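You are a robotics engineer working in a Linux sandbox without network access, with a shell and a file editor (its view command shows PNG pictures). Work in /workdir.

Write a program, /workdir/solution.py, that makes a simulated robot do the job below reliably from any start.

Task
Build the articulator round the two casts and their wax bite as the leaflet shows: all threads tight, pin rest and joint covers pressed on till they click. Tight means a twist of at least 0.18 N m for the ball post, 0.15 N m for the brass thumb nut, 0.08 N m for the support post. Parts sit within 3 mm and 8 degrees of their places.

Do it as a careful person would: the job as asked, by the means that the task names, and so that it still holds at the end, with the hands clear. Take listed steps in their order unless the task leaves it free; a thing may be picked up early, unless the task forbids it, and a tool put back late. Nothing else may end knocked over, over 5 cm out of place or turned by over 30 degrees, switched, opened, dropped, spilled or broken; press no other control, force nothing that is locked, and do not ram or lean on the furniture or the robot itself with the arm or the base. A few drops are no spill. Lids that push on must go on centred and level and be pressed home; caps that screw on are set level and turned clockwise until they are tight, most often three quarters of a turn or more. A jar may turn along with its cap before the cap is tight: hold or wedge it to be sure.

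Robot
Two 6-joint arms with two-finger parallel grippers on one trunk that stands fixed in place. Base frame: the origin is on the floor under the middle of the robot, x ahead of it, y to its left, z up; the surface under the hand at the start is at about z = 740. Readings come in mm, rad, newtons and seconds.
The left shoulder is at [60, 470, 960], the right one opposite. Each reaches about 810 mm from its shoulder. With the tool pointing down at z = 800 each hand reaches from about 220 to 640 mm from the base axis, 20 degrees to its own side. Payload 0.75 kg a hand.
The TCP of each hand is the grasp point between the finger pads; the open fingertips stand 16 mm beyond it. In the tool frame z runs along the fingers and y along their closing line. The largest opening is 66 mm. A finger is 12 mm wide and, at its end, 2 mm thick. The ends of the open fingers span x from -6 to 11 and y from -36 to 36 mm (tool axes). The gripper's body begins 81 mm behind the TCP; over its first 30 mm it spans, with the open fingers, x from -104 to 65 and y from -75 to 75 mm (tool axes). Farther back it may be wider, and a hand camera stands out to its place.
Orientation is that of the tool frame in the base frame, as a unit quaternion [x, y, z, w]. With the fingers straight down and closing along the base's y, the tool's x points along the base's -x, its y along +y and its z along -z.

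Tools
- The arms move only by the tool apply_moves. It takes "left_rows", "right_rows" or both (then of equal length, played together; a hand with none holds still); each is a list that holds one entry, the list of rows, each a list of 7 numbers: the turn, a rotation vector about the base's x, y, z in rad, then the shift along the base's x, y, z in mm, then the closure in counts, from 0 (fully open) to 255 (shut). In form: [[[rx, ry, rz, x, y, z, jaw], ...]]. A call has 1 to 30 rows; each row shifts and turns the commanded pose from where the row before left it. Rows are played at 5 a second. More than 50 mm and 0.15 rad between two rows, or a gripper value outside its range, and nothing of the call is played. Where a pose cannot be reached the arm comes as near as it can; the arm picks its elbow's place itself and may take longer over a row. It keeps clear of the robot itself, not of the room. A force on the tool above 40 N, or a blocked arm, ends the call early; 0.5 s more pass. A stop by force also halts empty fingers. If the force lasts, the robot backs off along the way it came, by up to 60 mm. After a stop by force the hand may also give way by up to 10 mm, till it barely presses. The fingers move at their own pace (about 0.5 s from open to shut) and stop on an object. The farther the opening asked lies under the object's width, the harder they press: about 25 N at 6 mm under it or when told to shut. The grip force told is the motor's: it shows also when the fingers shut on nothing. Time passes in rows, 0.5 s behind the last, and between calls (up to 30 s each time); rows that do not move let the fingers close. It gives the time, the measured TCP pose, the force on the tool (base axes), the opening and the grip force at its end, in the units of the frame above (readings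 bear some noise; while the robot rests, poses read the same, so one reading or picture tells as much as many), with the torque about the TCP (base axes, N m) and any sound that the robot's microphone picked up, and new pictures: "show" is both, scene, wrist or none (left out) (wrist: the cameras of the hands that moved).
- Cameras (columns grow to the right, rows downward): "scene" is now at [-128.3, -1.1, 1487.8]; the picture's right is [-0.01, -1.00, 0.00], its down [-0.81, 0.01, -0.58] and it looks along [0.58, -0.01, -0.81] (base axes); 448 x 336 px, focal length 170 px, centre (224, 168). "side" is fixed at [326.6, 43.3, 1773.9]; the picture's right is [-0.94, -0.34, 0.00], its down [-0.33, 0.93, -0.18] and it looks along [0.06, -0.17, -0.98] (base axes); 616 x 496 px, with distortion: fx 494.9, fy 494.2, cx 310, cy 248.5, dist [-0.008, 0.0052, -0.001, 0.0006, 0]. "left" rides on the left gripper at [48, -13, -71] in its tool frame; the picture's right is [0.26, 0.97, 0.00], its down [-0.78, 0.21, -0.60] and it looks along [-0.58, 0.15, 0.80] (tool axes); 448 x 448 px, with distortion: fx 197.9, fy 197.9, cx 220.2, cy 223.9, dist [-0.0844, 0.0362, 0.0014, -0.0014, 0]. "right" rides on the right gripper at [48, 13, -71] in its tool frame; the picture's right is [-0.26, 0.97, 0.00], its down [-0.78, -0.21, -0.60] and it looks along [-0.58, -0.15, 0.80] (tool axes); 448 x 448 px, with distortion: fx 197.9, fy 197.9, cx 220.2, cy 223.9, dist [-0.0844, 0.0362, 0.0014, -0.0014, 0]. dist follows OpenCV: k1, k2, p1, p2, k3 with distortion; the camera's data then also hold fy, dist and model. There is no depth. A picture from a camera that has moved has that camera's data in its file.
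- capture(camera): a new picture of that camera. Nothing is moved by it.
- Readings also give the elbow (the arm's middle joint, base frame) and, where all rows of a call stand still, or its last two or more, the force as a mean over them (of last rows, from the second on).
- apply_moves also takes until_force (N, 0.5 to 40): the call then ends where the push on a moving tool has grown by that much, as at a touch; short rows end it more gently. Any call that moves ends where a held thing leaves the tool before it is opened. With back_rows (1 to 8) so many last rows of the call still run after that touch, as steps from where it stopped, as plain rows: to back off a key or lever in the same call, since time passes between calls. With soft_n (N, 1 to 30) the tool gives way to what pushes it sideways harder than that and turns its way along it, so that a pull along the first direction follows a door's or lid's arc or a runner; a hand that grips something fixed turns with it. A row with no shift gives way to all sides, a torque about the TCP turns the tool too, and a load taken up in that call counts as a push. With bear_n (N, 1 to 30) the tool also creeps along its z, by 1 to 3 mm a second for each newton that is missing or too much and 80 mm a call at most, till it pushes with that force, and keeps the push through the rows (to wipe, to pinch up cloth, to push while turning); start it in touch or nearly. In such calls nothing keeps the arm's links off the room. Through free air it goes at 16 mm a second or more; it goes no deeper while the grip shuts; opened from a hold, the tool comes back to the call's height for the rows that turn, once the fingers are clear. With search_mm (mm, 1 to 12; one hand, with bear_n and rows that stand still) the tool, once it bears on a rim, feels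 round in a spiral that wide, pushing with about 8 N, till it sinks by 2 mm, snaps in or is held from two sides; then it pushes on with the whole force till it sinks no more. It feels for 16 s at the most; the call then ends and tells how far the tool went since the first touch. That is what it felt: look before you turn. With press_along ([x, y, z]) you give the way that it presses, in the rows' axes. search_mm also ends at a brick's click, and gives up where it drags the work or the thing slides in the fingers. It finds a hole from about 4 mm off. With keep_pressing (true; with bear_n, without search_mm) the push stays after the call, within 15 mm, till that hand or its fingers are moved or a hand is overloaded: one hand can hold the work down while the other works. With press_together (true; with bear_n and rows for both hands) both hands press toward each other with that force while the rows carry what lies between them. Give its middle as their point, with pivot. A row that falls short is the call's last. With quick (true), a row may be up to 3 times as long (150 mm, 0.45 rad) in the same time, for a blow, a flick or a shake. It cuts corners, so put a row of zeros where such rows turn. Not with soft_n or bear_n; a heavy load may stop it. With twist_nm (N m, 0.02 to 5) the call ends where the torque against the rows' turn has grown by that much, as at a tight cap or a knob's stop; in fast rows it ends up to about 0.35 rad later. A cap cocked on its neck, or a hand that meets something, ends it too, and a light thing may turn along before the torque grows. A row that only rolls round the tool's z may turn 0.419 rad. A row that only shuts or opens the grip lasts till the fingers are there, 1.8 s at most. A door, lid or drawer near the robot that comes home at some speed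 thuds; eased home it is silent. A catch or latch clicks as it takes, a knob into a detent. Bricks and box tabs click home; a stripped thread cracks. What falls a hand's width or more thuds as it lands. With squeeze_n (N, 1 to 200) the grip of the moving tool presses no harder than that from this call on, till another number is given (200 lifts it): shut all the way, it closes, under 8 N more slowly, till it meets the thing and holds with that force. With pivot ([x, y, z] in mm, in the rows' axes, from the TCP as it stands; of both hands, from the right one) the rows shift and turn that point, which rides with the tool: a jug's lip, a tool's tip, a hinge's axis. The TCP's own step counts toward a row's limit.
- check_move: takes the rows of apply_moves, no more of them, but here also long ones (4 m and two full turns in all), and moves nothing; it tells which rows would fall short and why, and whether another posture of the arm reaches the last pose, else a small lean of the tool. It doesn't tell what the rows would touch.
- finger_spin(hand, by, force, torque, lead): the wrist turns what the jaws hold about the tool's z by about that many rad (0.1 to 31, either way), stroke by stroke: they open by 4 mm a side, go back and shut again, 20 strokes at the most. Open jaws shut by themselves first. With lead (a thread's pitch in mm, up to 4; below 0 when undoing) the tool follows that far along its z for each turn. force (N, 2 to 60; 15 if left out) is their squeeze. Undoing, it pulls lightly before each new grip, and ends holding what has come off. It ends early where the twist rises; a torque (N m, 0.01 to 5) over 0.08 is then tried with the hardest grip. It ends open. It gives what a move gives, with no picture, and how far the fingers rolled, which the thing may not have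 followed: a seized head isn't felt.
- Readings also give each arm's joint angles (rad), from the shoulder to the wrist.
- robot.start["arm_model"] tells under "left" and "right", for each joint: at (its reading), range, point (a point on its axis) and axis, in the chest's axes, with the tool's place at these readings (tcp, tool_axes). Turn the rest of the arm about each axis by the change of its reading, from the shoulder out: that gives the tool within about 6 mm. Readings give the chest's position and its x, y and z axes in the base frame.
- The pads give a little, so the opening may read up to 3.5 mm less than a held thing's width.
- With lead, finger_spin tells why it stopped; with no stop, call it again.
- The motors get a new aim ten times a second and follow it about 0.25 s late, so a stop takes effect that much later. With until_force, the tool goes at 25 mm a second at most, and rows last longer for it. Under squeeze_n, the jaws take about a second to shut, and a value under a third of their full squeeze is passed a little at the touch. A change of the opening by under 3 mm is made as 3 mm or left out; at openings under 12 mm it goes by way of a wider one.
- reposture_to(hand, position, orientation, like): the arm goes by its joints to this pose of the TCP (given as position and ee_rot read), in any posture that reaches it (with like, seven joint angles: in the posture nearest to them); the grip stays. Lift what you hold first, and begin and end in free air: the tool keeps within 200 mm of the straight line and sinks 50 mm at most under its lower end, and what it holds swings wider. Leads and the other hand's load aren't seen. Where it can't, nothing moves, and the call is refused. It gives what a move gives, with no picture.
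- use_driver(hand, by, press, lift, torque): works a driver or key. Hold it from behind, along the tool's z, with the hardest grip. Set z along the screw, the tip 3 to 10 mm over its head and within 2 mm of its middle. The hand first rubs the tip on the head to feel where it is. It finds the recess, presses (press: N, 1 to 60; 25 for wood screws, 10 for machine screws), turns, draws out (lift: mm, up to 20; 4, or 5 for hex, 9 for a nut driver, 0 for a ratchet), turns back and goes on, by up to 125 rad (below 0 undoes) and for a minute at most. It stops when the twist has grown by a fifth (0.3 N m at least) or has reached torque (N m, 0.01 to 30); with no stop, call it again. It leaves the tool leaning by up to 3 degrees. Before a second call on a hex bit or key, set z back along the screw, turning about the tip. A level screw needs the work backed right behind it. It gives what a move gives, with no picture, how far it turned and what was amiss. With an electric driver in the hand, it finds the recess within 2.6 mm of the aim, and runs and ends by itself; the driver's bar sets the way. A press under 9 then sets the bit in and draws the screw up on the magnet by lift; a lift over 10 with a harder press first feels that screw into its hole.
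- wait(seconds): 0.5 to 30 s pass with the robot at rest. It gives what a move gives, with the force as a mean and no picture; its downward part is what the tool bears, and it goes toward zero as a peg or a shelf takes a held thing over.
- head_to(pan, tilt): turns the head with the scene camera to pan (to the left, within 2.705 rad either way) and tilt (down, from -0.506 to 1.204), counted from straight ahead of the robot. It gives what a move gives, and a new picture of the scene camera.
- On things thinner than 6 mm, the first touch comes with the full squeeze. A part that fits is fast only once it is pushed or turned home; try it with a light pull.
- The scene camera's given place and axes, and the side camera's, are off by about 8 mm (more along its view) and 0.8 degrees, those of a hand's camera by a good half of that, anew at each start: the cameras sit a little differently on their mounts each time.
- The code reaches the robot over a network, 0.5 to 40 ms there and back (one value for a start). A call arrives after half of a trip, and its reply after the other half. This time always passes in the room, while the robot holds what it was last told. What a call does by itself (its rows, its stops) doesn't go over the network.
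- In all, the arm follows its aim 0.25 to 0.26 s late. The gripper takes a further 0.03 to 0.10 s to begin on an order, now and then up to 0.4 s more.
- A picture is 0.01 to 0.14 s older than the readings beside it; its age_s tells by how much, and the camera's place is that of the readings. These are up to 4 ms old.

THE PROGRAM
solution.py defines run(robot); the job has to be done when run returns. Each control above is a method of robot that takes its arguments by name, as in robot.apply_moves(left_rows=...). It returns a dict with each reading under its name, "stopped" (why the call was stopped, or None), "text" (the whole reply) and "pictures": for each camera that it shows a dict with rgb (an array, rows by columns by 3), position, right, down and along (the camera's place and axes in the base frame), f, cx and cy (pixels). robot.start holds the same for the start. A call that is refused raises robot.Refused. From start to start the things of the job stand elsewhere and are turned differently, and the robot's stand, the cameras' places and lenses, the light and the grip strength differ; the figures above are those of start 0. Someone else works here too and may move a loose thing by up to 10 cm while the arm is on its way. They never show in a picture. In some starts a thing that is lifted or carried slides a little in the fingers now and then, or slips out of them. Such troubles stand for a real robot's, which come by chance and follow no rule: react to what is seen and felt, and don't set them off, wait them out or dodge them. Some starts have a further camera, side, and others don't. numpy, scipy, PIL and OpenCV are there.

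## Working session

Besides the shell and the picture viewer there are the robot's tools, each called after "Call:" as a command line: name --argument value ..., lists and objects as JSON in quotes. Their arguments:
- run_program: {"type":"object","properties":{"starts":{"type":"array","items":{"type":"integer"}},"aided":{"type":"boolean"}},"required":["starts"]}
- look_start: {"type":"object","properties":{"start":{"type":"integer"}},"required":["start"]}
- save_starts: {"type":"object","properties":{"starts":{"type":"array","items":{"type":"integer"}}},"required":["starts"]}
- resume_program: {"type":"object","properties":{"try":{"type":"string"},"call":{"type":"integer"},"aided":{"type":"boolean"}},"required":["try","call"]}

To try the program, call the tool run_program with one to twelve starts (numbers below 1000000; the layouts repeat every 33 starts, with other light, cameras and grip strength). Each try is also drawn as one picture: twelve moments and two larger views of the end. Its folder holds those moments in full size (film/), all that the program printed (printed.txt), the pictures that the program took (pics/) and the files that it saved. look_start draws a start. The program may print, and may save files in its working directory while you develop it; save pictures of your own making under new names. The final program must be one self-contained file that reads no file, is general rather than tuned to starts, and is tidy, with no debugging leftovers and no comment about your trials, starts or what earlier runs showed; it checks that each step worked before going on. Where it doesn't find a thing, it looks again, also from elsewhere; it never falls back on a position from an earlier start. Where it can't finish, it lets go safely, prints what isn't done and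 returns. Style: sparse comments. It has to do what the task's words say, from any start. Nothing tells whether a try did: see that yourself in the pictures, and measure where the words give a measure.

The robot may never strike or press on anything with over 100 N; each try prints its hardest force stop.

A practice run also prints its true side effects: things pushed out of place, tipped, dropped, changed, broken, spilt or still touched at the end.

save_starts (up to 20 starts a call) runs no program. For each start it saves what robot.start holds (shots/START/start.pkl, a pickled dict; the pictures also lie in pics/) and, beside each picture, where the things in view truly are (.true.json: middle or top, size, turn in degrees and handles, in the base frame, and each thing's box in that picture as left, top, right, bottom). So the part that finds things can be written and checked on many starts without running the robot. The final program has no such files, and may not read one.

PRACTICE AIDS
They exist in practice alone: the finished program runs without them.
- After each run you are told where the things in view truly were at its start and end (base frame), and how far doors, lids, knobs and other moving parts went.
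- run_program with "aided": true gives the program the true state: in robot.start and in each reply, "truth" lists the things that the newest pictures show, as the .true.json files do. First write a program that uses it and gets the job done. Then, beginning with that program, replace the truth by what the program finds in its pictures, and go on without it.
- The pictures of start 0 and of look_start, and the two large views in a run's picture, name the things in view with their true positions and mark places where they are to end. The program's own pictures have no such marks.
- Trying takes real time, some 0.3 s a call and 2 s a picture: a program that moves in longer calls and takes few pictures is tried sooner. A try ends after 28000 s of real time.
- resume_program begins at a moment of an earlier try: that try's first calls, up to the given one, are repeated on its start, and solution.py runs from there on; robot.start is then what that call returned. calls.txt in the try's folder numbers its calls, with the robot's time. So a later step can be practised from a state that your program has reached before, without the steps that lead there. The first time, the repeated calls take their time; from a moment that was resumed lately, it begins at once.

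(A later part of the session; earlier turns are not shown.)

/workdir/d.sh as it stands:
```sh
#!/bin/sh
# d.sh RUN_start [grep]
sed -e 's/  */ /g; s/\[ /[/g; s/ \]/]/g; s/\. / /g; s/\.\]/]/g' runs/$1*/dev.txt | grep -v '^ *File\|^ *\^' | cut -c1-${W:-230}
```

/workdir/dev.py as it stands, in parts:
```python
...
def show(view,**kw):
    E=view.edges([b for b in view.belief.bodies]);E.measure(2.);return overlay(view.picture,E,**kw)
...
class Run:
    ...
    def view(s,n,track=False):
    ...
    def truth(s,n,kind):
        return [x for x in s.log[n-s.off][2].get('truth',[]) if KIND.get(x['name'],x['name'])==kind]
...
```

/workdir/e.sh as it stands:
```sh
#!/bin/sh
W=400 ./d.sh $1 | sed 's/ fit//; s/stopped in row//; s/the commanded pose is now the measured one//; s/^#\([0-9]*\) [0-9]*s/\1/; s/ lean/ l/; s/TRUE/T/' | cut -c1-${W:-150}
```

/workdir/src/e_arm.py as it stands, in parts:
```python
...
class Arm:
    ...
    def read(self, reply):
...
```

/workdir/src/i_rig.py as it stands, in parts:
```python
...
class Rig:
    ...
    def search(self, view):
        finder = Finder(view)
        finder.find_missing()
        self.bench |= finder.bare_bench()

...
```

Call:
run_program --starts '[1,2,3,5,6,7,9,13,15,17,18,19]' --aided true

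```text
start 1: the program ran to its end; ended at 1072 s after 406 calls; force stops 0; side effects: ar condyle0 on the floor; picture: runs/027_start1/film.png
truly, at the start (base frame, mm): articulator base middle [528.0, -129.0, 794.0], turned -88.0 degrees; pillar middle [528.0, 185.0, 781.0], turned -90.0 degrees; pillar middle [476.0, 185.0, 781.0], turned -90.0 degrees; cross bar middle [354.0, 77.0, 746.0], turned -62.0 degrees; green mounting plate middle [371.0, -423.0, 747.0], turned -87.0 degrees; plaster block middle [552.0, -337.0, 751.0], turned -104.0 degrees; lower cast middle [488.0, -426.0, 752.0], turned -106.0 degrees; wax bite middle [332.0, -277.0, 745.0], turned -91.0 degrees; upper cast middle [458.0, -300.0, 754.0], turned -107.0 degrees; plaster block middle [484.0, -545.0, 751.0], turned -87.0 degrees; red mounting plate middle [621.0, -439.0, 756.0], turned -99.0 degrees; upper arm middle [516.0, 58.0, 751.0], turned -92.0 degrees; guide pin middle [579.0, 186.0, 812.0], turned -90.0 degrees; ball post middle [378.0, -66.0, 758.0], turned -112.0 degrees; ball post middle [398.0, -152.0, 758.0], turned -118.0 degrees; pin rest middle [335.0, -133.0, 748.0], turned -111.0 degrees
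truly, at the end (base frame, mm): articulator base middle [363.0, -92.0, 794.0], turned -127.0 degrees; pillar middle [384.0, -176.0, 790.0], turned -173.0 degrees; pillar middle [449.0, -87.0, 790.0], turned -160.0 degrees; cross bar middle [417.0, -131.0, 831.0], turned -126.0 degrees; green mounting plate middle [353.0, -363.0, 747.0], turned -87.0 degrees; plaster block middle [552.0, -337.0, 751.0], turned -104.0 degrees; lower cast middle [488.0, -426.0, 752.0], turned -106.0 degrees; wax bite middle [332.0, -277.0, 745.0], turned -91.0 degrees; upper cast middle [458.0, -300.0, 754.0], turned -107.0 degrees; plaster block middle [484.0, -545.0, 751.0], turned -87.0 degrees; red mounting plate middle [621.0, -439.0, 756.0], turned -99.0 degrees; upper arm middle [516.0, 58.0, 751.0], turned -92.0 degrees; guide pin middle [579.0, 186.0, 812.0], turned -90.0 degrees; ball post middle [413.0, -358.0, 758.0], turned -101.0 degrees; pin rest middle [315.0, -56.0, 763.0], turned -126.0 degrees; brass thumb nut middle [342.0, -531.0, 747.0], turned -116.0 degrees
['the ball was not found again at step 4'] 406 calls 92 cpu

start 2: the program ran to its end; ended at 1190 s after 473 calls; force stops 0; side effects: none; picture: runs/027_start2/film.png
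truly, at the start (base frame, mm): articulator base middle [559.0, -149.0, 794.0], turned -99.0 degrees; pillar middle [528.0, 185.0, 781.0], turned -90.0 degrees; pillar middle [476.0, 185.0, 781.0], turned -90.0 degrees; cross bar middle [343.0, 24.0, 746.0], turned -103.0 degrees; green mounting plate middle [326.0, -410.0, 747.0], turned -88.0 degrees; plaster block middle [566.0, -310.0, 751.0], turned -102.0 degrees; lower cast middle [469.0, -428.0, 752.0], turned -64.0 degrees; wax bite middle [358.0, -214.0, 745.0], turned -95.0 degrees; upper cast middle [467.0, -300.0, 754.0], turned -66.0 degrees; plaster block middle [444.0, -546.0, 751.0], turned -92.0 degrees; red mounting plate middle [560.0, -413.0, 756.0], turned -85.0 degrees; upper arm middle [502.0, 53.0, 751.0], turned -94.0 degrees; guide pin middle [579.0, 186.0, 812.0], turned -90.0 degrees; ball post middle [408.0, -118.0, 758.0], turned -85.0 degrees; ball post middle [424.0, -217.0, 758.0], turned -78.0 degrees; pin rest middle [347.0, -126.0, 748.0], turned -122.0 degrees
truly, at the end (base frame, mm): articulator base middle [380.0, -157.0, 794.0], turned -97.0 degrees; pillar middle [439.0, -220.0, 790.0], turned -174.0 degrees; pillar middle [452.0, -111.0, 790.0], turned -155.0 degrees; cross bar middle [445.0, -166.0, 831.0], turned -97.0 degrees; green mounting plate middle [382.0, -157.0, 762.0], turned 84.0 degrees; plaster block middle [566.0, -310.0, 751.0], turned -102.0 degrees; lower cast middle [382.0, -156.0, 794.0], turned -96.0 degrees; wax bite middle [377.0, -156.0, 807.0], turned -97.0 degrees; upper cast middle [385.0, -231.0, 754.0], turned -50.0 degrees; plaster block middle [382.0, -157.0, 776.0], turned -96.0 degrees; red mounting plate middle [560.0, -413.0,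 756.0], turned -85.0 degrees; upper arm middle [502.0, 53.0, 751.0], turned -94.0 degrees; guide pin middle [579.0, 186.0, 812.0], turned -90.0 degrees; ball post middle [439.0, -220.0, 855.0], turned -159.0 degrees; ball post middle [453.0, -111.0, 855.0], turned -95.0 degrees; pin rest middle [320.0, -150.0, 763.0], turned -101.0 degrees
['the upper cannot be got at at step 10'] 473 calls 113 cpu

start 3: the program ran to its end; ended at 2242 s after 891 calls; force stops 0; side effects: none; picture: runs/027_start3/film.png
truly, at the start (base frame, mm): articulator base middle [493.0, -157.0, 794.0], turned -83.0 degrees; pillar middle [528.0, 185.0, 781.0], turned -90.0 degrees; pillar middle [476.0, 185.0, 781.0], turned -90.0 degrees; cross bar middle [392.0, 41.0, 746.0], turned -127.0 degrees; green mounting plate middle [372.0, -412.0, 747.0], turned -88.0 degrees; plaster block middle [557.0, -294.0, 751.0], turned -60.0 degrees; lower cast middle [469.0, -402.0, 752.0], turned -99.0 degrees; wax bite middle [362.0, -324.0, 745.0], turned -102.0 degrees; upper cast middle [443.0, -302.0, 754.0], turned -91.0 degrees; plaster block middle [506.0, -526.0, 751.0], turned -112.0 degrees; red mounting plate middle [552.0, -400.0, 756.0], turned -115.0 degrees; upper arm middle [579.0, 35.0, 751.0], turned -76.0 degrees; guide pin middle [579.0, 186.0, 812.0], turned -90.0 degrees; ball post middle [334.0, -59.0, 758.0], turned -92.0 degrees; ball post middle [359.0, -145.0, 758.0], turned -127.0 degrees; pin rest middle [354.0, -254.0, 748.0], turned -101.0 degrees
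truly, at the end (base frame, mm): articulator base middle [406.0, -139.0, 794.0], turned -108.0 degrees; pillar middle [452.0, -212.0, 790.0], turned -135.0 degrees; pillar middle [486.0, -107.0, 790.0], turned 176.0 degrees; cross bar middle [468.0, -159.0, 831.0], turned -108.0 degrees; green mounting plate middle [407.0, -139.0, 762.0], turned -110.0 degrees; plaster block middle [409.0, -139.0, 844.0], turned -110.0 degrees; lower cast middle [408.0, -139.0, 794.0], turned -111.0 degrees; wax bite middle [405.0, -138.0, 807.0], turned -111.0 degrees; upper cast middle [409.0, -139.0, 823.0], turned -110.0 degrees; plaster block middle [408.0, -139.0, 776.0], turned -111.0 degrees; red mounting plate middle [292.0, -96.0, 757.0], turned -177.0 degrees; upper arm middle [292.0, -98.0, 762.0], turned -173.0 degrees; guide pin middle [322.0, -194.0, 762.0], turned 119.0 degrees; ball post middle [451.0, -212.0, 855.0], turned -75.0 degrees; ball post middle [486.0, -108.0, 855.0], turned -120.0 degrees; pin rest middle [348.0, -120.0, 763.0], turned -161.0 degrees
['lost sight of the cover over its seat at step 17'] 891 calls 210 cpu

start 5: the program ran to its end; ended at 1904 s after 751 calls; force stops 0; side effects: none; picture: runs/027_start5/film.png
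truly, at the start (base frame, mm): articulator base middle [522.0, -163.0, 794.0], turned -91.0 degrees; pillar middle [528.0, 185.0, 781.0], turned -90.0 degrees; pillar middle [476.0, 185.0, 781.0], turned -90.0 degrees; cross bar middle [343.0, 49.0, 746.0], turned -70.0 degrees; green mounting plate middle [351.0, -408.0, 747.0], turned -86.0 degrees; plaster block middle [548.0, -296.0, 751.0], turned -63.0 degrees; lower cast middle [493.0, -423.0, 752.0], turned -94.0 degrees; wax bite middle [393.0, -322.0, 745.0], turned -82.0 degrees; upper cast middle [466.0, -333.0, 754.0], turned -80.0 degrees; plaster block middle [459.0, -513.0, 751.0], turned -114.0 degrees; red mounting plate middle [610.0, -416.0, 756.0], turned -99.0 degrees; upper arm middle [493.0, 26.0, 751.0], turned -92.0 degrees; guide pin middle [579.0, 186.0, 812.0], turned -90.0 degrees; ball post middle [408.0, -200.0, 758.0], turned -103.0 degrees; ball post middle [359.0, -132.0, 758.0], turned -104.0 degrees; pin rest middle [321.0, -214.0, 748.0], turned -96.0 degrees
truly, at the end (base frame, mm): articulator base middle [379.0, -128.0, 794.0], turned -119.0 degrees; pillar middle [411.0, -208.0, 790.0], turned -149.0 degrees; pillar middle [464.0, -112.0, 790.0], turned -163.0 degrees; cross bar middle [437.0, -159.0, 831.0], turned -119.0 degrees; green mounting plate middle [380.0, -129.0, 762.0], turned -119.0 degrees; plaster block middle [380.0, -128.0, 844.0], turned -119.0 degrees; lower cast middle [380.0, -129.0, 794.0], turned -119.0 degrees; wax bite middle [376.0, -126.0, 807.0], turned -120.0 degrees; upper cast middle [380.0, -128.0, 823.0], turned -121.0 degrees; plaster block middle [380.0, -129.0, 776.0], turned -119.0 degrees; red mounting plate middle [380.0,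 -128.0, 866.0], turned 60.0 degrees; upper arm middle [383.0, -128.0, 871.0], turned -119.0 degrees; guide pin middle [327.0, -98.0, 837.0], turned -140.0 degrees; ball post middle [411.0, -208.0, 855.0], turned -113.0 degrees; ball post middle [464.0, -112.0, 855.0], turned -171.0 degrees; pin rest middle [326.0, -99.0, 763.0], turned -129.0 degrees
[] 751 calls 161 cpu

start 6: the program ran to its end; ended at 1960 s after 758 calls; force stops 0; side effects: none; picture: runs/027_start6/film.png
truly, at the start (base frame, mm): articulator base middle [481.0, -137.0, 794.0], turned -95.0 degrees; pillar middle [528.0, 185.0, 781.0], turned -90.0 degrees; pillar middle [476.0, 185.0, 781.0], turned -90.0 degrees; cross bar middle [405.0, 30.0, 746.0], turned -111.0 degrees; green mounting plate middle [340.0, -409.0, 747.0], turned -61.0 degrees; plaster block middle [647.0, -207.0, 751.0], turned -92.0 degrees; lower cast middle [452.0, -428.0, 752.0], turned -88.0 degrees; wax bite middle [375.0, -320.0, 745.0], turned -90.0 degrees; upper cast middle [470.0, -329.0, 754.0], turned -108.0 degrees; plaster block middle [442.0, -530.0, 751.0], turned -104.0 degrees; red mounting plate middle [571.0, -422.0, 756.0], turned -83.0 degrees; upper arm middle [576.0, 29.0, 751.0], turned -90.0 degrees; guide pin middle [579.0, 186.0, 812.0], turned -90.0 degrees; ball post middle [314.0, -96.0, 758.0], turned -82.0 degrees; ball post middle [335.0, -171.0, 758.0], turned -104.0 degrees; pin rest middle [336.0, -245.0, 748.0], turned -95.0 degrees
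truly, at the end (base frame, mm): articulator base middle [372.0, -106.0, 794.0], turned -110.0 degrees; pillar middle [414.0, -181.0, 790.0], turned -152.0 degrees; pillar middle [453.0, -78.0, 790.0], turned -170.0 degrees; cross bar middle [434.0, -129.0, 831.0], turned -111.0 degrees; green mounting plate middle [374.0, -106.0, 762.0], turned -111.0 degrees; plaster block middle [372.0, -107.0, 844.0], turned -112.0 degrees; lower cast middle [373.0, -107.0, 794.0], turned -113.0 degrees; wax bite middle [369.0, -105.0, 807.0], turned -113.0 degrees; upper cast middle [372.0, -107.0, 823.0], turned -113.0 degrees; plaster block middle [373.0, -106.0, 776.0], turned -112.0 degrees; red mounting plate middle [372.0, -107.0, 866.0], turned -112.0 degrees; upper arm middle [374.0, -107.0, 871.0], turned -110.0 degrees; guide pin middle [315.0, -86.0, 838.0], turned -112.0 degrees; ball post middle [415.0, -181.0, 855.0], turned -36.0 degrees; ball post middle [453.0, -78.0, 855.0], turned -160.0 degrees; pin rest middle [315.0, -85.0, 764.0], turned -115.0 degrees
[] 758 calls 163 cpu

start 7: the program ran to its end; ended at 2038 s after 827 calls; force stops 0; side effects: none; picture: runs/027_start7/film.png
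truly, at the start (base frame, mm): articulator base middle [496.0, -164.0, 794.0], turned -117.0 degrees; pillar middle [528.0, 185.0, 781.0], turned -90.0 degrees; pillar middle [476.0, 185.0, 781.0], turned -90.0 degrees; cross bar middle [438.0, 37.0, 746.0], turned -109.0 degrees; green mounting plate middle [399.0, -415.0, 747.0], turned -73.0 degrees; plaster block middle [576.0, -333.0, 751.0], turned -108.0 degrees; lower cast middle [496.0, -405.0, 752.0], turned -87.0 degrees; wax bite middle [329.0, -314.0, 745.0], turned -83.0 degrees; upper cast middle [454.0, -323.0, 754.0], turned -71.0 degrees; plaster block middle [481.0, -546.0, 751.0], turned -60.0 degrees; red mounting plate middle [597.0, -415.0, 756.0], turned -91.0 degrees; upper arm middle [580.0, 69.0, 751.0], turned -84.0 degrees; guide pin middle [579.0, 186.0, 812.0], turned -90.0 degrees; ball post middle [346.0, -17.0, 758.0], turned -102.0 degrees; ball post middle [354.0, -145.0, 758.0], turned -99.0 degrees; pin rest middle [343.0, -216.0, 748.0], turned -89.0 degrees
truly, at the end (base frame, mm): articulator base middle [379.0, -106.0, 794.0], turned -119.0 degrees; pillar middle [410.0, -186.0, 790.0], turned 166.0 degrees; pillar middle [463.0, -91.0, 790.0], turned -159.0 degrees; cross bar middle [436.0, -138.0, 831.0], turned -119.0 degrees; green mounting plate middle [380.0, -107.0, 762.0], turned -119.0 degrees; plaster block middle [381.0, -108.0, 844.0], turned -120.0 degrees; lower cast middle [380.0, -108.0, 794.0], turned -119.0 degrees; wax bite middle [376.0, -106.0, 807.0], turned -120.0 degrees; upper cast middle [381.0, -108.0, 823.0], turned -120.0 degrees; plaster block middle [380.0, -108.0, 776.0], turned -119.0 degrees; red mounting plate middle [380.0, -108.0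, 866.0], turned -120.0 degrees; upper arm middle [381.0, -108.0, 871.0], turned -120.0 degrees; guide pin middle [327.0, -76.0, 837.0], turned -119.0 degrees; ball post middle [410.0, -187.0, 855.0], turned -152.0 degrees; ball post middle [464.0, -91.0, 855.0], turned -90.0 degrees; pin rest middle [326.0, -77.0, 763.0], turned -101.0 degrees
[] 827 calls 154 cpu

start 9: the program ran to its end; ended at 2000 s after 809 calls; force stops 0; side effects: none; picture: runs/027_start9/film.png
truly, at the start (base frame, mm): articulator base middle [511.0, -141.0, 794.0], turned -75.0 degrees; pillar middle [528.0, 185.0, 781.0], turned -90.0 degrees; pillar middle [476.0, 185.0, 781.0], turned -90.0 degrees; cross bar middle [377.0, 94.0, 746.0], turned -94.0 degrees; green mounting plate middle [345.0, -410.0, 747.0], turned -116.0 degrees; plaster block middle [547.0, -303.0, 751.0], turned -92.0 degrees; lower cast middle [474.0, -416.0, 752.0], turned -89.0 degrees; wax bite middle [378.0, -320.0, 745.0], turned -93.0 degrees; upper cast middle [467.0, -322.0, 754.0], turned -59.0 degrees; plaster block middle [454.0, -523.0, 751.0], turned -125.0 degrees; red mounting plate middle [548.0, -439.0, 756.0], turned -95.0 degrees; upper arm middle [557.0, 49.0, 751.0], turned -97.0 degrees; guide pin middle [579.0, 186.0, 812.0], turned -90.0 degrees; ball post middle [350.0, -68.0, 758.0], turned -72.0 degrees; ball post middle [354.0, -156.0, 758.0], turned -79.0 degrees; pin rest middle [320.0, -210.0, 748.0], turned -96.0 degrees
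truly, at the end (base frame, mm): articulator base middle [368.0, -106.0, 794.0], turned -113.0 degrees; pillar middle [407.0, -183.0, 790.0], turned -158.0 degrees; pillar middle [451.0, -82.0, 790.0], turned -157.0 degrees; cross bar middle [429.0, -132.0, 831.0], turned -113.0 degrees; green mounting plate middle [370.0, -107.0, 762.0], turned -113.0 degrees; plaster block middle [370.0, -107.0, 844.0], turned -113.0 degrees; lower cast middle [371.0, -108.0, 794.0], turned -113.0 degrees; wax bite middle [366.0, -106.0, 807.0], turned -113.0 degrees; upper cast middle [371.0, -107.0, 823.0], turned -113.0 degrees; plaster block middle [370.0, -107.0, 776.0], turned -113.0 degrees; red mounting plate middle [371.0, -107.0, 866.0], turned -114.0 degrees; upper arm middle [372.0, -107.0, 871.0], turned -114.0 degrees; guide pin middle [314.0, -81.0, 837.0], turned -136.0 degrees; ball post middle [408.0, -183.0, 855.0], turned -107.0 degrees; ball post middle [451.0, -82.0, 855.0], turned -48.0 degrees; pin rest middle [313.0, -82.0, 763.0], turned -167.0 degrees
[] 809 calls 155 cpu

start 13: the program ran to its end; ended at 2224 s after 839 calls; force stops 0; side effects: none; picture: runs/027_start13/film.png
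truly, at the start (base frame, mm): articulator base middle [540.0, -165.0, 794.0], turned -92.0 degrees; pillar middle [528.0, 185.0, 781.0], turned -90.0 degrees; pillar middle [476.0, 185.0, 781.0], turned -90.0 degrees; cross bar middle [369.0, 75.0, 746.0], turned -92.0 degrees; green mounting plate middle [342.0, -395.0, 747.0], turned -87.0 degrees; plaster block middle [553.0, -304.0, 751.0], turned -109.0 degrees; lower cast middle [452.0, -409.0, 752.0], turned -89.0 degrees; wax bite middle [332.0, -225.0, 745.0], turned -102.0 degrees; upper cast middle [453.0, -318.0, 754.0], turned -114.0 degrees; plaster block middle [458.0, -553.0, 751.0], turned -123.0 degrees; red mounting plate middle [629.0, -436.0, 756.0], turned -91.0 degrees; upper arm middle [526.0, 28.0, 751.0], turned -86.0 degrees; guide pin middle [579.0, 186.0, 812.0], turned -90.0 degrees; ball post middle [341.0, -35.0, 758.0], turned -113.0 degrees; ball post middle [364.0, -135.0, 758.0], turned -63.0 degrees; pin rest middle [410.0, -226.0, 748.0], turned -89.0 degrees
truly, at the end (base frame, mm): articulator base middle [395.0, -133.0, 794.0], turned -120.0 degrees; pillar middle [424.0, -214.0, 790.0], turned -166.0 degrees; pillar middle [480.0, -120.0, 790.0], turned 163.0 degrees; cross bar middle [452.0, -166.0, 831.0], turned -121.0 degrees; green mounting plate middle [396.0, -134.0, 762.0], turned -120.0 degrees; plaster block middle [397.0, -137.0, 844.0], turned -121.0 degrees; lower cast middle [397.0, -136.0, 794.0], turned -120.0 degrees; wax bite middle [393.0, -134.0, 807.0], turned -121.0 degrees; upper cast middle [397.0, -137.0, 823.0], turned -121.0 degrees; plaster block middle [397.0, -135.0, 776.0], turned -120.0 degrees; red mounting plate middle [293.0,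 -38.0, 763.0], turned 134.0 degrees; upper arm middle [297.0, -37.0, 760.0], turned 133.0 degrees; guide pin middle [322.0, -204.0, 746.0], turned -177.0 degrees; ball post middle [425.0, -214.0, 855.0], turned -166.0 degrees; ball post middle [480.0, -119.0, 855.0], turned -70.0 degrees; pin rest middle [343.0, -102.0, 763.0], turned -109.0 degrees
['lost sight of the cover over its seat at step 17'] 839 calls 246 cpu

start 15: the program ran to its end; ended at 1987 s after 805 calls; force stops 0; side effects: none; picture: runs/027_start15/film.png
truly, at the start (base frame, mm): articulator base middle [580.0, -180.0, 794.0], turned -86.0 degrees; pillar middle [528.0, 185.0, 781.0], turned -90.0 degrees; pillar middle [476.0, 185.0, 781.0], turned -90.0 degrees; cross bar middle [390.0, 22.0, 746.0], turned -115.0 degrees; green mounting plate middle [388.0, -412.0, 747.0], turned -96.0 degrees; plaster block middle [565.0, -322.0, 751.0], turned -91.0 degrees; lower cast middle [475.0, -419.0, 752.0], turned -93.0 degrees; wax bite middle [392.0, -314.0, 745.0], turned -53.0 degrees; upper cast middle [482.0, -317.0, 754.0], turned -94.0 degrees; plaster block middle [481.0, -553.0, 751.0], turned -128.0 degrees; red mounting plate middle [574.0, -424.0, 756.0], turned -116.0 degrees; upper arm middle [572.0, 49.0, 751.0], turned -64.0 degrees; guide pin middle [579.0, 186.0, 812.0], turned -90.0 degrees; ball post middle [409.0, -88.0, 758.0], turned -128.0 degrees; ball post middle [431.0, -174.0, 758.0], turned -91.0 degrees; pin rest middle [334.0, -168.0, 748.0], turned -61.0 degrees
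truly, at the end (base frame, mm): articulator base middle [392.0, -114.0, 794.0], turned -122.0 degrees; pillar middle [419.0, -196.0, 790.0], turned 169.0 degrees; pillar middle [478.0, -103.0, 790.0], turned 174.0 degrees; cross bar middle [448.0, -149.0, 831.0], turned -122.0 degrees; green mounting plate middle [394.0, -115.0, 762.0], turned -124.0 degrees; plaster block middle [394.0, -116.0, 844.0], turned -125.0 degrees; lower cast middle [394.0, -116.0, 794.0], turned -126.0 degrees; wax bite middle [390.0, -114.0, 807.0], turned -126.0 degrees; upper cast middle [393.0, -116.0, 823.0], turned -126.0 degrees; plaster block middle [394.0, -116.0, 776.0], turned -125.0 degrees; red mounting plate middle [393.0, -116.0, 866.0], turned -125.0 degrees; upper arm middle [394.0, -116.0, 871.0], turned -122.0 degrees; guide pin middle [341.0, -83.0, 837.0], turned -108.0 degrees; ball post middle [478.0, -103.0, 855.0], turned -151.0 degrees; ball post middle [420.0, -196.0, 855.0], turned -87.0 degrees; pin rest middle [341.0, -82.0, 763.0], turned -113.0 degrees
[] 805 calls 175 cpu

start 17: the program ran to its end; ended at 1906 s after 769 calls; force stops 0; side effects: none; picture: runs/027_start17/film.png
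truly, at the start (base frame, mm): articulator base middle [535.0, -165.0, 794.0], turned -88.0 degrees; pillar middle [528.0, 185.0, 781.0], turned -90.0 degrees; pillar middle [476.0, 185.0, 781.0], turned -90.0 degrees; cross bar middle [358.0, 9.0, 746.0], turned -56.0 degrees; green mounting plate middle [359.0, -424.0, 747.0], turned -82.0 degrees; plaster block middle [544.0, -317.0, 751.0], turned -98.0 degrees; lower cast middle [458.0, -422.0, 752.0], turned -82.0 degrees; wax bite middle [325.0, -308.0, 745.0], turned -87.0 degrees; upper cast middle [452.0, -303.0, 754.0], turned -87.0 degrees; plaster block middle [463.0, -543.0, 751.0], turned -81.0 degrees; red mounting plate middle [613.0, -420.0, 756.0], turned -96.0 degrees; upper arm middle [570.0, 34.0, 751.0], turned -120.0 degrees; guide pin middle [579.0, 186.0, 812.0], turned -90.0 degrees; ball post middle [406.0, -144.0, 758.0], turned -91.0 degrees; ball post middle [323.0, -168.0, 758.0], turned -57.0 degrees; pin rest middle [401.0, -238.0, 748.0], turned -96.0 degrees
truly, at the end (base frame, mm): articulator base middle [406.0, -128.0, 794.0], turned -124.0 degrees; pillar middle [432.0, -210.0, 790.0], turned -123.0 degrees; pillar middle [492.0, -118.0, 790.0], turned 175.0 degrees; cross bar middle [462.0, -164.0, 831.0], turned -124.0 degrees; green mounting plate middle [408.0, -129.0, 762.0], turned -124.0 degrees; plaster block middle [407.0, -128.0, 844.0], turned -126.0 degrees; lower cast middle [408.0, -129.0, 794.0], turned -125.0 degrees; wax bite middle [404.0, -126.0, 807.0], turned -125.0 degrees; upper cast middle [407.0, -129.0, 823.0], turned -126.0 degrees; plaster block middle [408.0, -129.0, 776.0], turned -124.0 degrees; red mounting plate middle [407.0, -128.0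, 866.0], turned -126.0 degrees; upper arm middle [409.0, -129.0, 871.0], turned -124.0 degrees; guide pin middle [357.0, -94.0, 837.0], turned -144.0 degrees; ball post middle [431.0, -210.0, 855.0], turned -66.0 degrees; ball post middle [492.0, -119.0, 855.0], turned -77.0 degrees; pin rest middle [356.0, -94.0, 763.0], turned 161.0 degrees
[] 769 calls 148 cpu

start 18: the program ran to its end; ended at 1962 s after 790 calls; force stops 0; side effects: none; picture: runs/027_start18/film.png
truly, at the start (base frame, mm): articulator base middle [510.0, -145.0, 794.0], turned -87.0 degrees; pillar middle [528.0, 185.0, 781.0], turned -90.0 degrees; pillar middle [476.0, 185.0, 781.0], turned -90.0 degrees; cross bar middle [313.0, -4.0, 746.0], turned -91.0 degrees; green mounting plate middle [334.0, -401.0, 747.0], turned -83.0 degrees; plaster block middle [558.0, -328.0, 751.0], turned -103.0 degrees; lower cast middle [473.0, -415.0, 752.0], turned -80.0 degrees; wax bite middle [357.0, -313.0, 745.0], turned -77.0 degrees; upper cast middle [473.0, -283.0, 754.0], turned -67.0 degrees; plaster block middle [499.0, -539.0, 751.0], turned -110.0 degrees; red mounting plate middle [593.0, -449.0, 756.0], turned -77.0 degrees; upper arm middle [499.0, 27.0, 751.0], turned -81.0 degrees; guide pin middle [579.0, 186.0, 812.0], turned -90.0 degrees; ball post middle [366.0, -80.0, 758.0], turned -86.0 degrees; ball post middle [373.0, -125.0, 758.0], turned -89.0 degrees; pin rest middle [384.0, -227.0, 748.0], turned -94.0 degrees
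truly, at the end (base frame, mm): articulator base middle [407.0, -140.0, 794.0], turned -114.0 degrees; pillar middle [445.0, -217.0, 790.0], turned -175.0 degrees; pillar middle [489.0, -117.0, 790.0], turned -167.0 degrees; cross bar middle [467.0, -166.0, 831.0], turned -114.0 degrees; green mounting plate middle [408.0, -141.0, 762.0], turned -114.0 degrees; plaster block middle [408.0, -141.0, 844.0], turned -115.0 degrees; lower cast middle [407.0, -140.0, 794.0], turned -115.0 degrees; wax bite middle [404.0, -138.0, 807.0], turned -116.0 degrees; upper cast middle [408.0, -141.0, 823.0], turned -115.0 degrees; plaster block middle [408.0, -140.0, 776.0], turned -115.0 degrees; red mounting plate middle [408.0, -140.0, 866.0], turned 65.0 degrees; upper arm middle [410.0, -141.0, 871.0], turned -114.0 degrees; guide pin middle [351.0, -116.0, 837.0], turned -94.0 degrees; ball post middle [445.0, -217.0, 855.0], turned -140.0 degrees; ball post middle [490.0, -117.0, 855.0], turned -141.0 degrees; pin rest middle [351.0, -116.0, 763.0], turned -119.0 degrees
[] 790 calls 160 cpu

start 19: the program ran to its end; ended at 642 s after 259 calls; force stops 0; side effects: none; picture: runs/027_start19/film.png
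truly, at the start (base frame, mm): articulator base middle [530.0, -160.0, 794.0], turned -95.0 degrees; pillar middle [528.0, 185.0, 781.0], turned -90.0 degrees; pillar middle [476.0, 185.0, 781.0], turned -90.0 degrees; cross bar middle [351.0, 61.0, 746.0], turned -84.0 degrees; green mounting plate middle [343.0, -413.0, 747.0], turned -77.0 degrees; plaster block middle [579.0, -308.0, 751.0], turned -78.0 degrees; lower cast middle [457.0, -411.0, 752.0], turned -91.0 degrees; wax bite middle [364.0, -317.0, 745.0], turned -108.0 degrees; upper cast middle [498.0, -336.0, 754.0], turned -88.0 degrees; plaster block middle [490.0, -547.0, 751.0], turned -78.0 degrees; red mounting plate middle [581.0, -446.0, 756.0], turned -78.0 degrees; upper arm middle [512.0, 35.0, 751.0], turned -68.0 degrees; guide pin middle [579.0, 186.0, 812.0], turned -90.0 degrees; ball post middle [332.0, -106.0, 758.0], turned -80.0 degrees; ball post middle [346.0, -155.0, 758.0], turned -84.0 degrees; pin rest middle [390.0, -236.0, 748.0], turned -81.0 degrees
truly, at the end (base frame, mm): articulator base middle [392.0, -105.0, 794.0], turned -131.0 degrees; pillar middle [410.0, 60.0, 775.0], turned -134.0 degrees; pillar middle [479.0, -107.0, 790.0], turned -162.0 degrees; cross bar middle [351.0, 61.0, 746.0], turned -84.0 degrees; green mounting plate middle [343.0, -413.0, 747.0], turned -77.0 degrees; plaster block middle [579.0, -308.0, 751.0], turned -78.0 degrees; lower cast middle [457.0, -411.0, 752.0], turned -91.0 degrees; wax bite middle [364.0, -317.0, 745.0], turned -108.0 degrees; upper cast middle [498.0, -336.0, 754.0], turned -88.0 degrees; plaster block middle [490.0, -547.0, 751.0], turned -78.0 degrees; red mounting plate middle [581.0, -446.0, 756.0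], turned -78.0 degrees; upper arm middle [512.0, 35.0, 751.0], turned -68.0 degrees; guide pin middle [579.0, 186.0, 812.0], turned -90.0 degrees; ball post middle [292.0, -220.0, 758.0], turned -123.0 degrees; ball post middle [431.0, -319.0, 758.0], turned -141.0 degrees; pin rest middle [347.0, -66.0, 763.0], turned -155.0 degrees
['the pillar could not be gripped at step 2'] 259 calls 92 cpu
```

```bash
cd /workdir; cp -r src src_027; for s in 3 13; do echo == $s; W=165 ./e.sh 027_start$s | sed -n '/CHECKPOINT step 16/,/CHECKPOINT step 17/p' | grep -v ' aim \| shut \|hover' | tail -42; done
```

```text
== 3
CHECKPOINT step 16 call 765
774 lifted pin 0.72 W[582.4 185.2 801.8] y-76.5 t1.2 T[579 187 801.5] y-91 t3 l w14.7 l40 F[-0 3 -6]
777 over pin 0.69 B[-0.4 -63.5 143.5] y-30.7 t0.3 T[1.4 -61.6 142.5] y-46 t3 l w14.7 l40 F[7 -16 3] 1.04 112.53 114.0
778 over pin 0.67 B[-1.6 -61.7 145.1] y-31.0 t0.3 T[-0.1 -60 143.5] y-46 t3 l w14.7 l40 F[-0 -1 2] 1.32 114.12 114.0
779 over pin 0.76 B[-2.5 -61.5 145.1] y-30.6 t0.3 T[-1.1 -60.3 143.5] y-46 t3 l w14.7 l40 F[-5 13 -4] 2.21 114.08 114.0
780 over pin 0.74 B[-0.9 -61.9 147.4] y-30.6 t0.5 T[1.1 -60.6 145.5] y-46 t3 l w14.7 l40 F[-6 14 -4] 0.76 116.44 114.0
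781 in pin 0.74 B[2.8 -60.8 141.1] y-30.6 t1.0 T[3.3 -61 139.5] y-46 t2 l w14.7 l41 F[3 -7 9] 3.9 110.13 105.5
782 in pin 0.74 B[4.5 -64.7 134] y-30.6 t0.8 T[3.6 -65.1 132.5] y-45 t1 l w14.7 l40 F[-3 4 3] 5.56 103.02 102.0
783 in pin 0.74 B[4.6 -67.2 125.8] y-30.7 t0.9 T[3.3 -67.3 124.5] y-45 t1 l w14.4 l40 F[2 -7 5] 6.99 94.79 96.0
784 in pin 0.74 B[-0.4 -63.5 119.5] y-30.5 t0.4 T[-7.8 -72 119.5] y-40 t13 l w14.7 l40 F[2 -3 3] 0.92 88.46 88.0
785 in pin 0.74 B[-0 -63 112.4] y-30.7 t0.5 T[-7.8 -72 112.5] y-40 t12 l w14.7 l40 F[1 -3 3] 0.77 81.37 80.0
786 in pin 0.74 B[-0.6 -63.2 105.2] y-30.6 t0.5 T[-7.8 -72 104.5] y-40 t12 l w14.7 l40 F[2 -4 3] 0.58 74.15 72.0
787 in pin 0.74 B[-0.2 -62.1 95.8] y-30.7 t0.5 T[-8.1 -71 95.5] y-40 t12 l w14.7 l40 F[2 -4 3] 0.65 64.75 64.0
788 in pin 0.74 B[0.3 -61.8 88.6] y-30.6 t0.5 T[-7.2 -70.7 88.5] y-40 t12 l w14.7 l40 F[1 -4 3] 1.23 57.64 56.0
789 in pin 0.74 B[-0.6 -63.1 80.1] y-30.6 t0.5 T[-9.1 -71.3 80.5] y-40 t12 l w14.7 l40 F[2 -3 3] 0.55 49.13 48.0
790 in pin 0.74 B[0 -62.6 72.8] y-30.7 t0.5 T[-8.1 -71 72.5] y-40 t12 l w14.7 l40 F[1 -3 3] 0.66 41.83 40.0
791 in pin 0.74 B[1.2 -61.7 65.3] y-30.6 t0.5 T[-7.2 -70.7 65.5] y-40 t12 l w14.7 l40 F[1 -3 2] 2.02 34.3 32.0
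792 in pin 0.74 B[1.4 -62.2 56.3] y-30.8 t0.6 T[-7.2 -70.7 55.5] y-40 t12 l w14.7 l40 F[2 -2 3] 2.04 25.31 24.0
793 in pin 0.74 B[0.3 -61.3 47.3] y-30.7 t0.4 T[-8.4 -70.1 47.5] y-40 t13 l w14.7 l40 F[0 -1 2] 1.53 16.34 16.0
794 in pin 0.74 B[-0.4 -61.6 40] y-30.8 t0.5 T[-8.4 -70.1 39.5] y-40 t12 l w14.7 l40 F[2 -3 4] 1.02 9.04 8.0
795 in pin 0.74 B[-0.7 -61.2 32.2] y-30.6 t0.5 T[-9.7 -69.4 32.5] y-40 t12 l w14.7 l40 F[2 -3 3] 1.33 1.21 0.0
796 in pin 0.74 B[2.2 -63.3 27.8] y-30.5 t0.6 T[-6.9 -71.6 27.5] y-40 t12 l w14.7 l40 F[1 -2 3] 2.92 -3.19 -4.5
798 sits pin 0.06 B[2.4 -63.4 27.6] y-30.6 t0.6 T[78.3 -65 -43.5] y-133 t103 l w26.6 l40 F[-1 2 -5] 5.2 -3.39 True
800 sits pin 0.11 B[2.4 -63.3 27.6] y-30.6 t0.6 T[78.3 -65 -43.5] y-133 t103 l w26.6 l40 F[-4 16 -3] 5.25 -3.42 True
803 sits pin 0.08 B[2.5 -63.1 27.7] y-30.6 t0.6 T[78.3 -65 -43.5] y-133 t103 l w26.6 l40 F[7 -12 2] 5.72 -3.28 True
815 SEATED pin 0.19 B[-0 -63 31] y-30.0 t0.0 T[78.3 -65 -43.5] y-133 t103 l w65.6 l20 F[2 -3 3] 4.01 -0.02
CHECKPOINT step 17 call 815
== 13
CHECKPOINT step 16 call 683
691 lifted pin 0.75 W[577.8 181.8 798.9] y-88.7 t0.8 T[579 187 798.5] y-89 t3 l w14.5 l33 F[-1 -0 -6]
694 over pin 0.73 B[-1.8 -63.9 142.9] y14.0 t0.2 T[-1.3 -61.8 141.5] y12 t3 l w14.5 l33 F[7 -15 2] 1.33 111.62 114.0
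695 over pin 0.82 B[-2.3 -62.7 144.3] y14.6 t0.3 T[-1.8 -60.9 143.5] y12 t3 l w14.5 l33 F[-0 1 -5] 0.29 113.04 114.0
696 in pin 0.82 B[-2.3 -60.7 142.9] y14.7 t0.9 T[-2.3 -60.1 141.5] y12 t4 l w14.5 l34 F[6 -14 5] 1.99 111.62 105.5
697 in pin 0.82 B[-3.3 -62.3 152.5] y14.2 t0.2 T[-3.2 -60.6 151.5] y12 t3 l w14.5 l33 F[-6 13 -6] 1.35 121.17 118.0
698 over pin 0.82 B[-2.7 -61.5 145.7] y14.3 t0.4 T[-2.3 -60.1 144.5] y12 t3 l w14.5 l33 F[0 -1 2] 1.29 114.39 114.0
699 over pin 0.78 B[-2 -61.8 149.8] y14.6 t0.4 T[-1 -60.4 148.5] y12 t3 l w14.5 l33 F[1 -1 1] 0.74 118.5 114.0
700 in pin 0.78 B[0.1 -61.4 138] y14.6 t0.6 T[-0.8 -62.7 136.5] y13 t1 l w14.5 l33 F[2 -6 8] 2.31 106.65 105.5
701 in pin 0.78 B[1.2 -65.1 128.3] y14.4 t0.3 T[-0.1 -68 127.5] y13 t3 l w14.5 l33 F[2 -7 6] 4.04 97.04 102.0
702 in pin 0.78 B[1.1 -63.7 131.1] y14.5 t0.7 T[-1.4 -67.6 129.5] y13 t3 l w14.5 l33 F[5 -14 6] 3.22 99.79 96.0
703 in pin 0.78 B[-0.4 -63.8 135.5] y14.3 t0.4 T[-2.3 -68.1 134.5] y13 t4 l w14.5 l33 F[-7 13 -5] 1.95 104.2 103.79
704 over pin 0.75 B[-4.2 -68.2 136.2] y15.2 t2.5 T[-3.7 -67.8 135.5] y13 t4 l w14.5 l33 F[-6 13 -4] 5.83 104.84 104.79
705 over pin 0.74 B[-1.2 -65 133.2] y15.2 t0.3 T[-1.9 -66.8 132.5] y13 t1 l w14.5 l35 F[4 -10 1] 2.23 101.86 104.79
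706 in pin 0.74 B[-1 -65.7 125.9] y14.7 t0.3 T[-1.4 -67.6 124.5] y13 t1 l w14.5 l35 F[4 -14 2] 2.94 94.64 96.29
707 in pin 0.74 B[-1 -65.3 122.7] y14.8 t0.3 T[-1.4 -67.6 121.5] y13 t1 l w14.5 l35 F[5 -13 2] 2.54 91.34 92.79
708 in pin 0.74 B[0 -65.4 121.9] y14.7 t0.5 T[-1.4 -67.6 120.5] y13 t1 l w14.5 l36 F[2 -4 1] 3.14 90.59 86.79
709 in pin 0.74 B[-0.9 -62.5 150.4] y14.9 t0.5 T[-2.1 -64.5 149.5] y13 t1 l w14.5 l36 F[-3 8 -2] 0.89 119.12 118.0
710 over pin 0.8 B[-3.9 -67 145.2] y14.2 t2.0 T[-2.9 -65 143.5] y12 t1 l w14.5 l36 F[1 -4 2] 6.21 113.87 114.0
711 over pin 0.7 B[-4 -61.9 142.4] y14.1 t0.4 T[-2.7 -61.4 140.5] y12 t1 l w14.5 l38 F[5 -13 2] 2.35 111.04 114.0
712 over pin 0.72 B[-2.4 -61.9 143.7] y14.2 t0.2 T[-1.3 -61.8 141.5] y12 t1 l w14.5 l38 F[4 -9 -1] 1.08 112.38 114.0
713 in pin 0.72 B[-0.4 -59.9 137.9] y14.1 t0.6 T[-0.1 -59.9 136.5] y12 t2 l w14.5 l39 F[5 -14 2] 1.8 106.57 105.5
714 in pin 0.72 B[-0.7 -59.1 135.4] y13.9 t0.7 T[-0.6 -59.1 133.5] y12 t2 l w14.5 l39 F[1 -2 4] 2.2 104.04 102.0
715 in pin 0.72 B[-0 -59.9 126.7] y14.1 t0.5 T[-0.1 -59.9 124.5] y12 t2 l w14.5 l39 F[2 -3 4] 2.08 95.39 96.0
716 in pin 0.72 B[1.2 -60.7 119.8] y14.4 t0.7 T[0.9 -61.7 117.5] y12 t1 l w14.5 l39 F[2 -4 6] 3.0 88.5 88.0
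717 in pin 0.72 B[0.5 -60.9 113.6] y13.9 t0.5 T[-0.8 -62.7 111.5] y12 t1 l w14.5 l39 F[0 -3 2] 2.21 82.33 80.0
718 in pin 0.72 B[-0.8 -60.6 102.6] y14.1 t0.6 T[-2.2 -62.3 100.5] y12 t1 l w14.5 l39 F[-2 5 -0] 1.08 71.27 72.0
719 in pin 0.72 B[-0.9 -60.2 96.6] y14.2 t0.6 T[-2.2 -62.3 94.5] y12 t1 l w14.5 l39 F[0 -2 3] 1.26 65.27 64.0
720 in pin 0.72 B[-1.1 -60.6 89.2] y14.4 t0.6 T[-3.1 -62.8 87.5] y12 t1 l w14.5 l39 F[1 -2 3] 0.83 57.88 56.0
721 in pin 0.72 B[-1 -60.5 80.6] y14.1 t0.5 T[-2.2 -62.3 78.5] y12 t1 l w14.5 l38 F[1 -4 2] 1.05 49.26 48.0
722 in pin 0.72 B[-0.1 -60.1 73.6] y13.9 t0.7 T[-1.3 -61.8 71.5] y12 t1 l w14.5 l39 F[1 -2 3] 2.04 42.32 40.0
723 in pin 0.72 B[0.7 -60.5 63.1] y13.9 t0.8 T[-0.8 -62.7 61.5] y12 t1 l w14.5 l39 F[1 -2 3] 2.62 31.75 32.0
724 in pin 0.72 B[-1 -61.1 54.9] y13.9 t0.6 T[-3.1 -62.8 52.5] y12 t1 l w14.5 l39 F[0 -1 1] 0.76 23.56 24.0
725 in pin 0.72 B[-0.3 -60.2 48.2] y14.0 t0.8 T[-2.2 -62.3 46.5] y12 t1 l w14.5 l39 F[1 -2 4] 1.86 16.85 16.0
726 in pin 0.72 B[0.3 -60.6 40.9] y14.0 t0.7 T[-1.3 -61.8 38.5] y12 t1 l w14.5 l39 F[0 0 1] 2.18 9.57 8.0
727 in pin 0.72 B[-0 -59.4 33.5] y14.0 t0.8 T[-1.8 -60.9 31.5] y12 t1 l w14.5 l39 F[1 -2 4] 2.59 2.15 0.0
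728 in pin 0.72 B[1.3 -57.3 33.3] y14.0 t1.4 T[-1 -60.4 31.5] y12 t1 l w14.5 l39 F[2 -5 8] 5.08 2.0 -4.5
730 sits pin 0.1 B[1.2 -57.4 32.2] y14.3 t1.4 T[98 -29.8 -59.5] y-57 t88 l w26.6 l39 F[0 2 -5] 4.46 0.87 True
732 sits pin 0.13 B[1.3 -57.3 32.2] y14.3 t1.4 T[98 -29.8 -59.5] y-57 t88 l w26.6 l39 F[-4 15 -3] 4.06 0.85 True
735 sits pin 0.09 B[1.2 -57.1 32.3] y14.3 t1.3 T[98 -29.8 -59.5] y-57 t88 l w26.6 l39 F[2 -3 4] 3.47 0.94 True
747 SEATED pin 0.4 B[-0 -63 31] y15.0 t0.0 T[98 -29.8 -59.5] y-57 t88 l w65.6 l20 F[1 -2 4] 3.93 -0.33
CHECKPOINT step 17 call 747
```

```bash
cd /workdir && cat > t28.py <<'E'
from dev import *
import re
for d in sorted(glob.glob(f'runs/{sys.argv[1]}*')):
    txt=open(d+'/dev.txt').read();a=re.search(r'#(\d+) \d+s lifted pin',txt);b=re.search(r'#(\d+) \d+s SEATED pin',txt)
    if not a: continue
    r=Run(d[5:]);out='';last=None
    for n in range(int(a[1])-4,int(b[1]) if b else int(a[1])+60):
        if n-r.off>=len(r.log): break
        A,P=r.truth(n,'arm'),r.truth(n,'pin')
        if P:
            now=(P[0]['tilt'],A[0]['tilt'] if A else 0)
            if now!=last: out+=f' {n-int(a[1])}:{now[0]}/{now[1]}';last=now
    print(d[5:],a[1],re.search(r'lifted pin.* (\w) w.*(lean\d+)',txt).groups(),out)
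E
python t28.py 027; cat t16.py; ls runs/027_start3/pics | wc -l
```

```text
027_start13 691 ('l', 'lean33')  -4:2/0 0:3/0 5:4/0 6:3/0 9:1/9 10:3/21 11:3/17 12:4/7 14:1/8 15:1/9 16:1/8 17:1/9 18:1/7 22:2/8 23:2/9 24:2/11 25:1/21 26:1/147 38:88/147
027_start15 735 ('l', 'lean33')  -4:2/0 0:3/0 2:2/0 3:3/0 4:2/0 5:3/0 6:2/0 8:1/0 11:2/0 15:1/0 27:2/0
027_start17 700 ('l', 'lean33')  -4:2/0 2:1/0 7:2/0 8:1/0 10:2/0 19:3/0 20:2/0
027_start18 715 ('l', 'lean40')  -4:2/0 0:3/0 2:2/0 8:1/0 11:2/0 14:1/0 15:0/0
027_start3 774 ('l', 'lean40')  -4:2/0 0:3/0 2:2/0 3:3/0 7:2/3 8:1/16 9:1/26 10:13/6 11:12/5 19:13/5 20:12/5 23:103/5
027_start5 688 ('l', 'lean33')  -4:2/0 0:3/0 1:2/0 2:1/0
027_start6 695 ('l', 'lean34')  -4:2/0 2:3/0 5:2/0
027_start7 762 ('l', 'lean26')  -4:2/0 0:1/0 2:2/0 5:1/0 6:2/0 8:1/0 9:2/0
027_start9 746 ('l', 'lean26')  -4:2/0 0:3/0 2:2/0 6:1/0 13:2/0 15:1/0 19:2/0 20:1/0 21:2/0
from dev import *
import sys
r=Run(sys.argv[1]);out=[]
for n in map(int,sys.argv[2:]):
    v=r.view(n,True);base=v.job.base
    print(n,[(b.kind,round(b.fit,2),int(b.weight)) for b in v.belief.bodies if b.fit is not None],base.lost)
    out.append(show(v,s=2,box=(0,60,448,448))[:,:,:])
cv2.imwrite('v/a.png',np.hstack(out)[:,:,::-1])
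820
```

```bash
cd /workdir && cat > t29.py <<'E'
from dev import *
out=[]
for a in sys.argv[1:]:
    s,ns=a.split(':');r=Run(s)
    for n in map(int,ns.split(',')):
        v=r.view(n,True);out.append(show(v,s=2,box=(80,100,380,400)))
while len(out)%3 and len(out)>3: out.append(out[0]*0)
cv2.imwrite('v/a.png',np.vstack([np.hstack(out[i:i+3]) for i in range(0,len(out),3)]))
E
python t29.py 027_start3:771,780 027_start13:699,704 027_start7:765 027_start18:718
```

```text
(no output)
```

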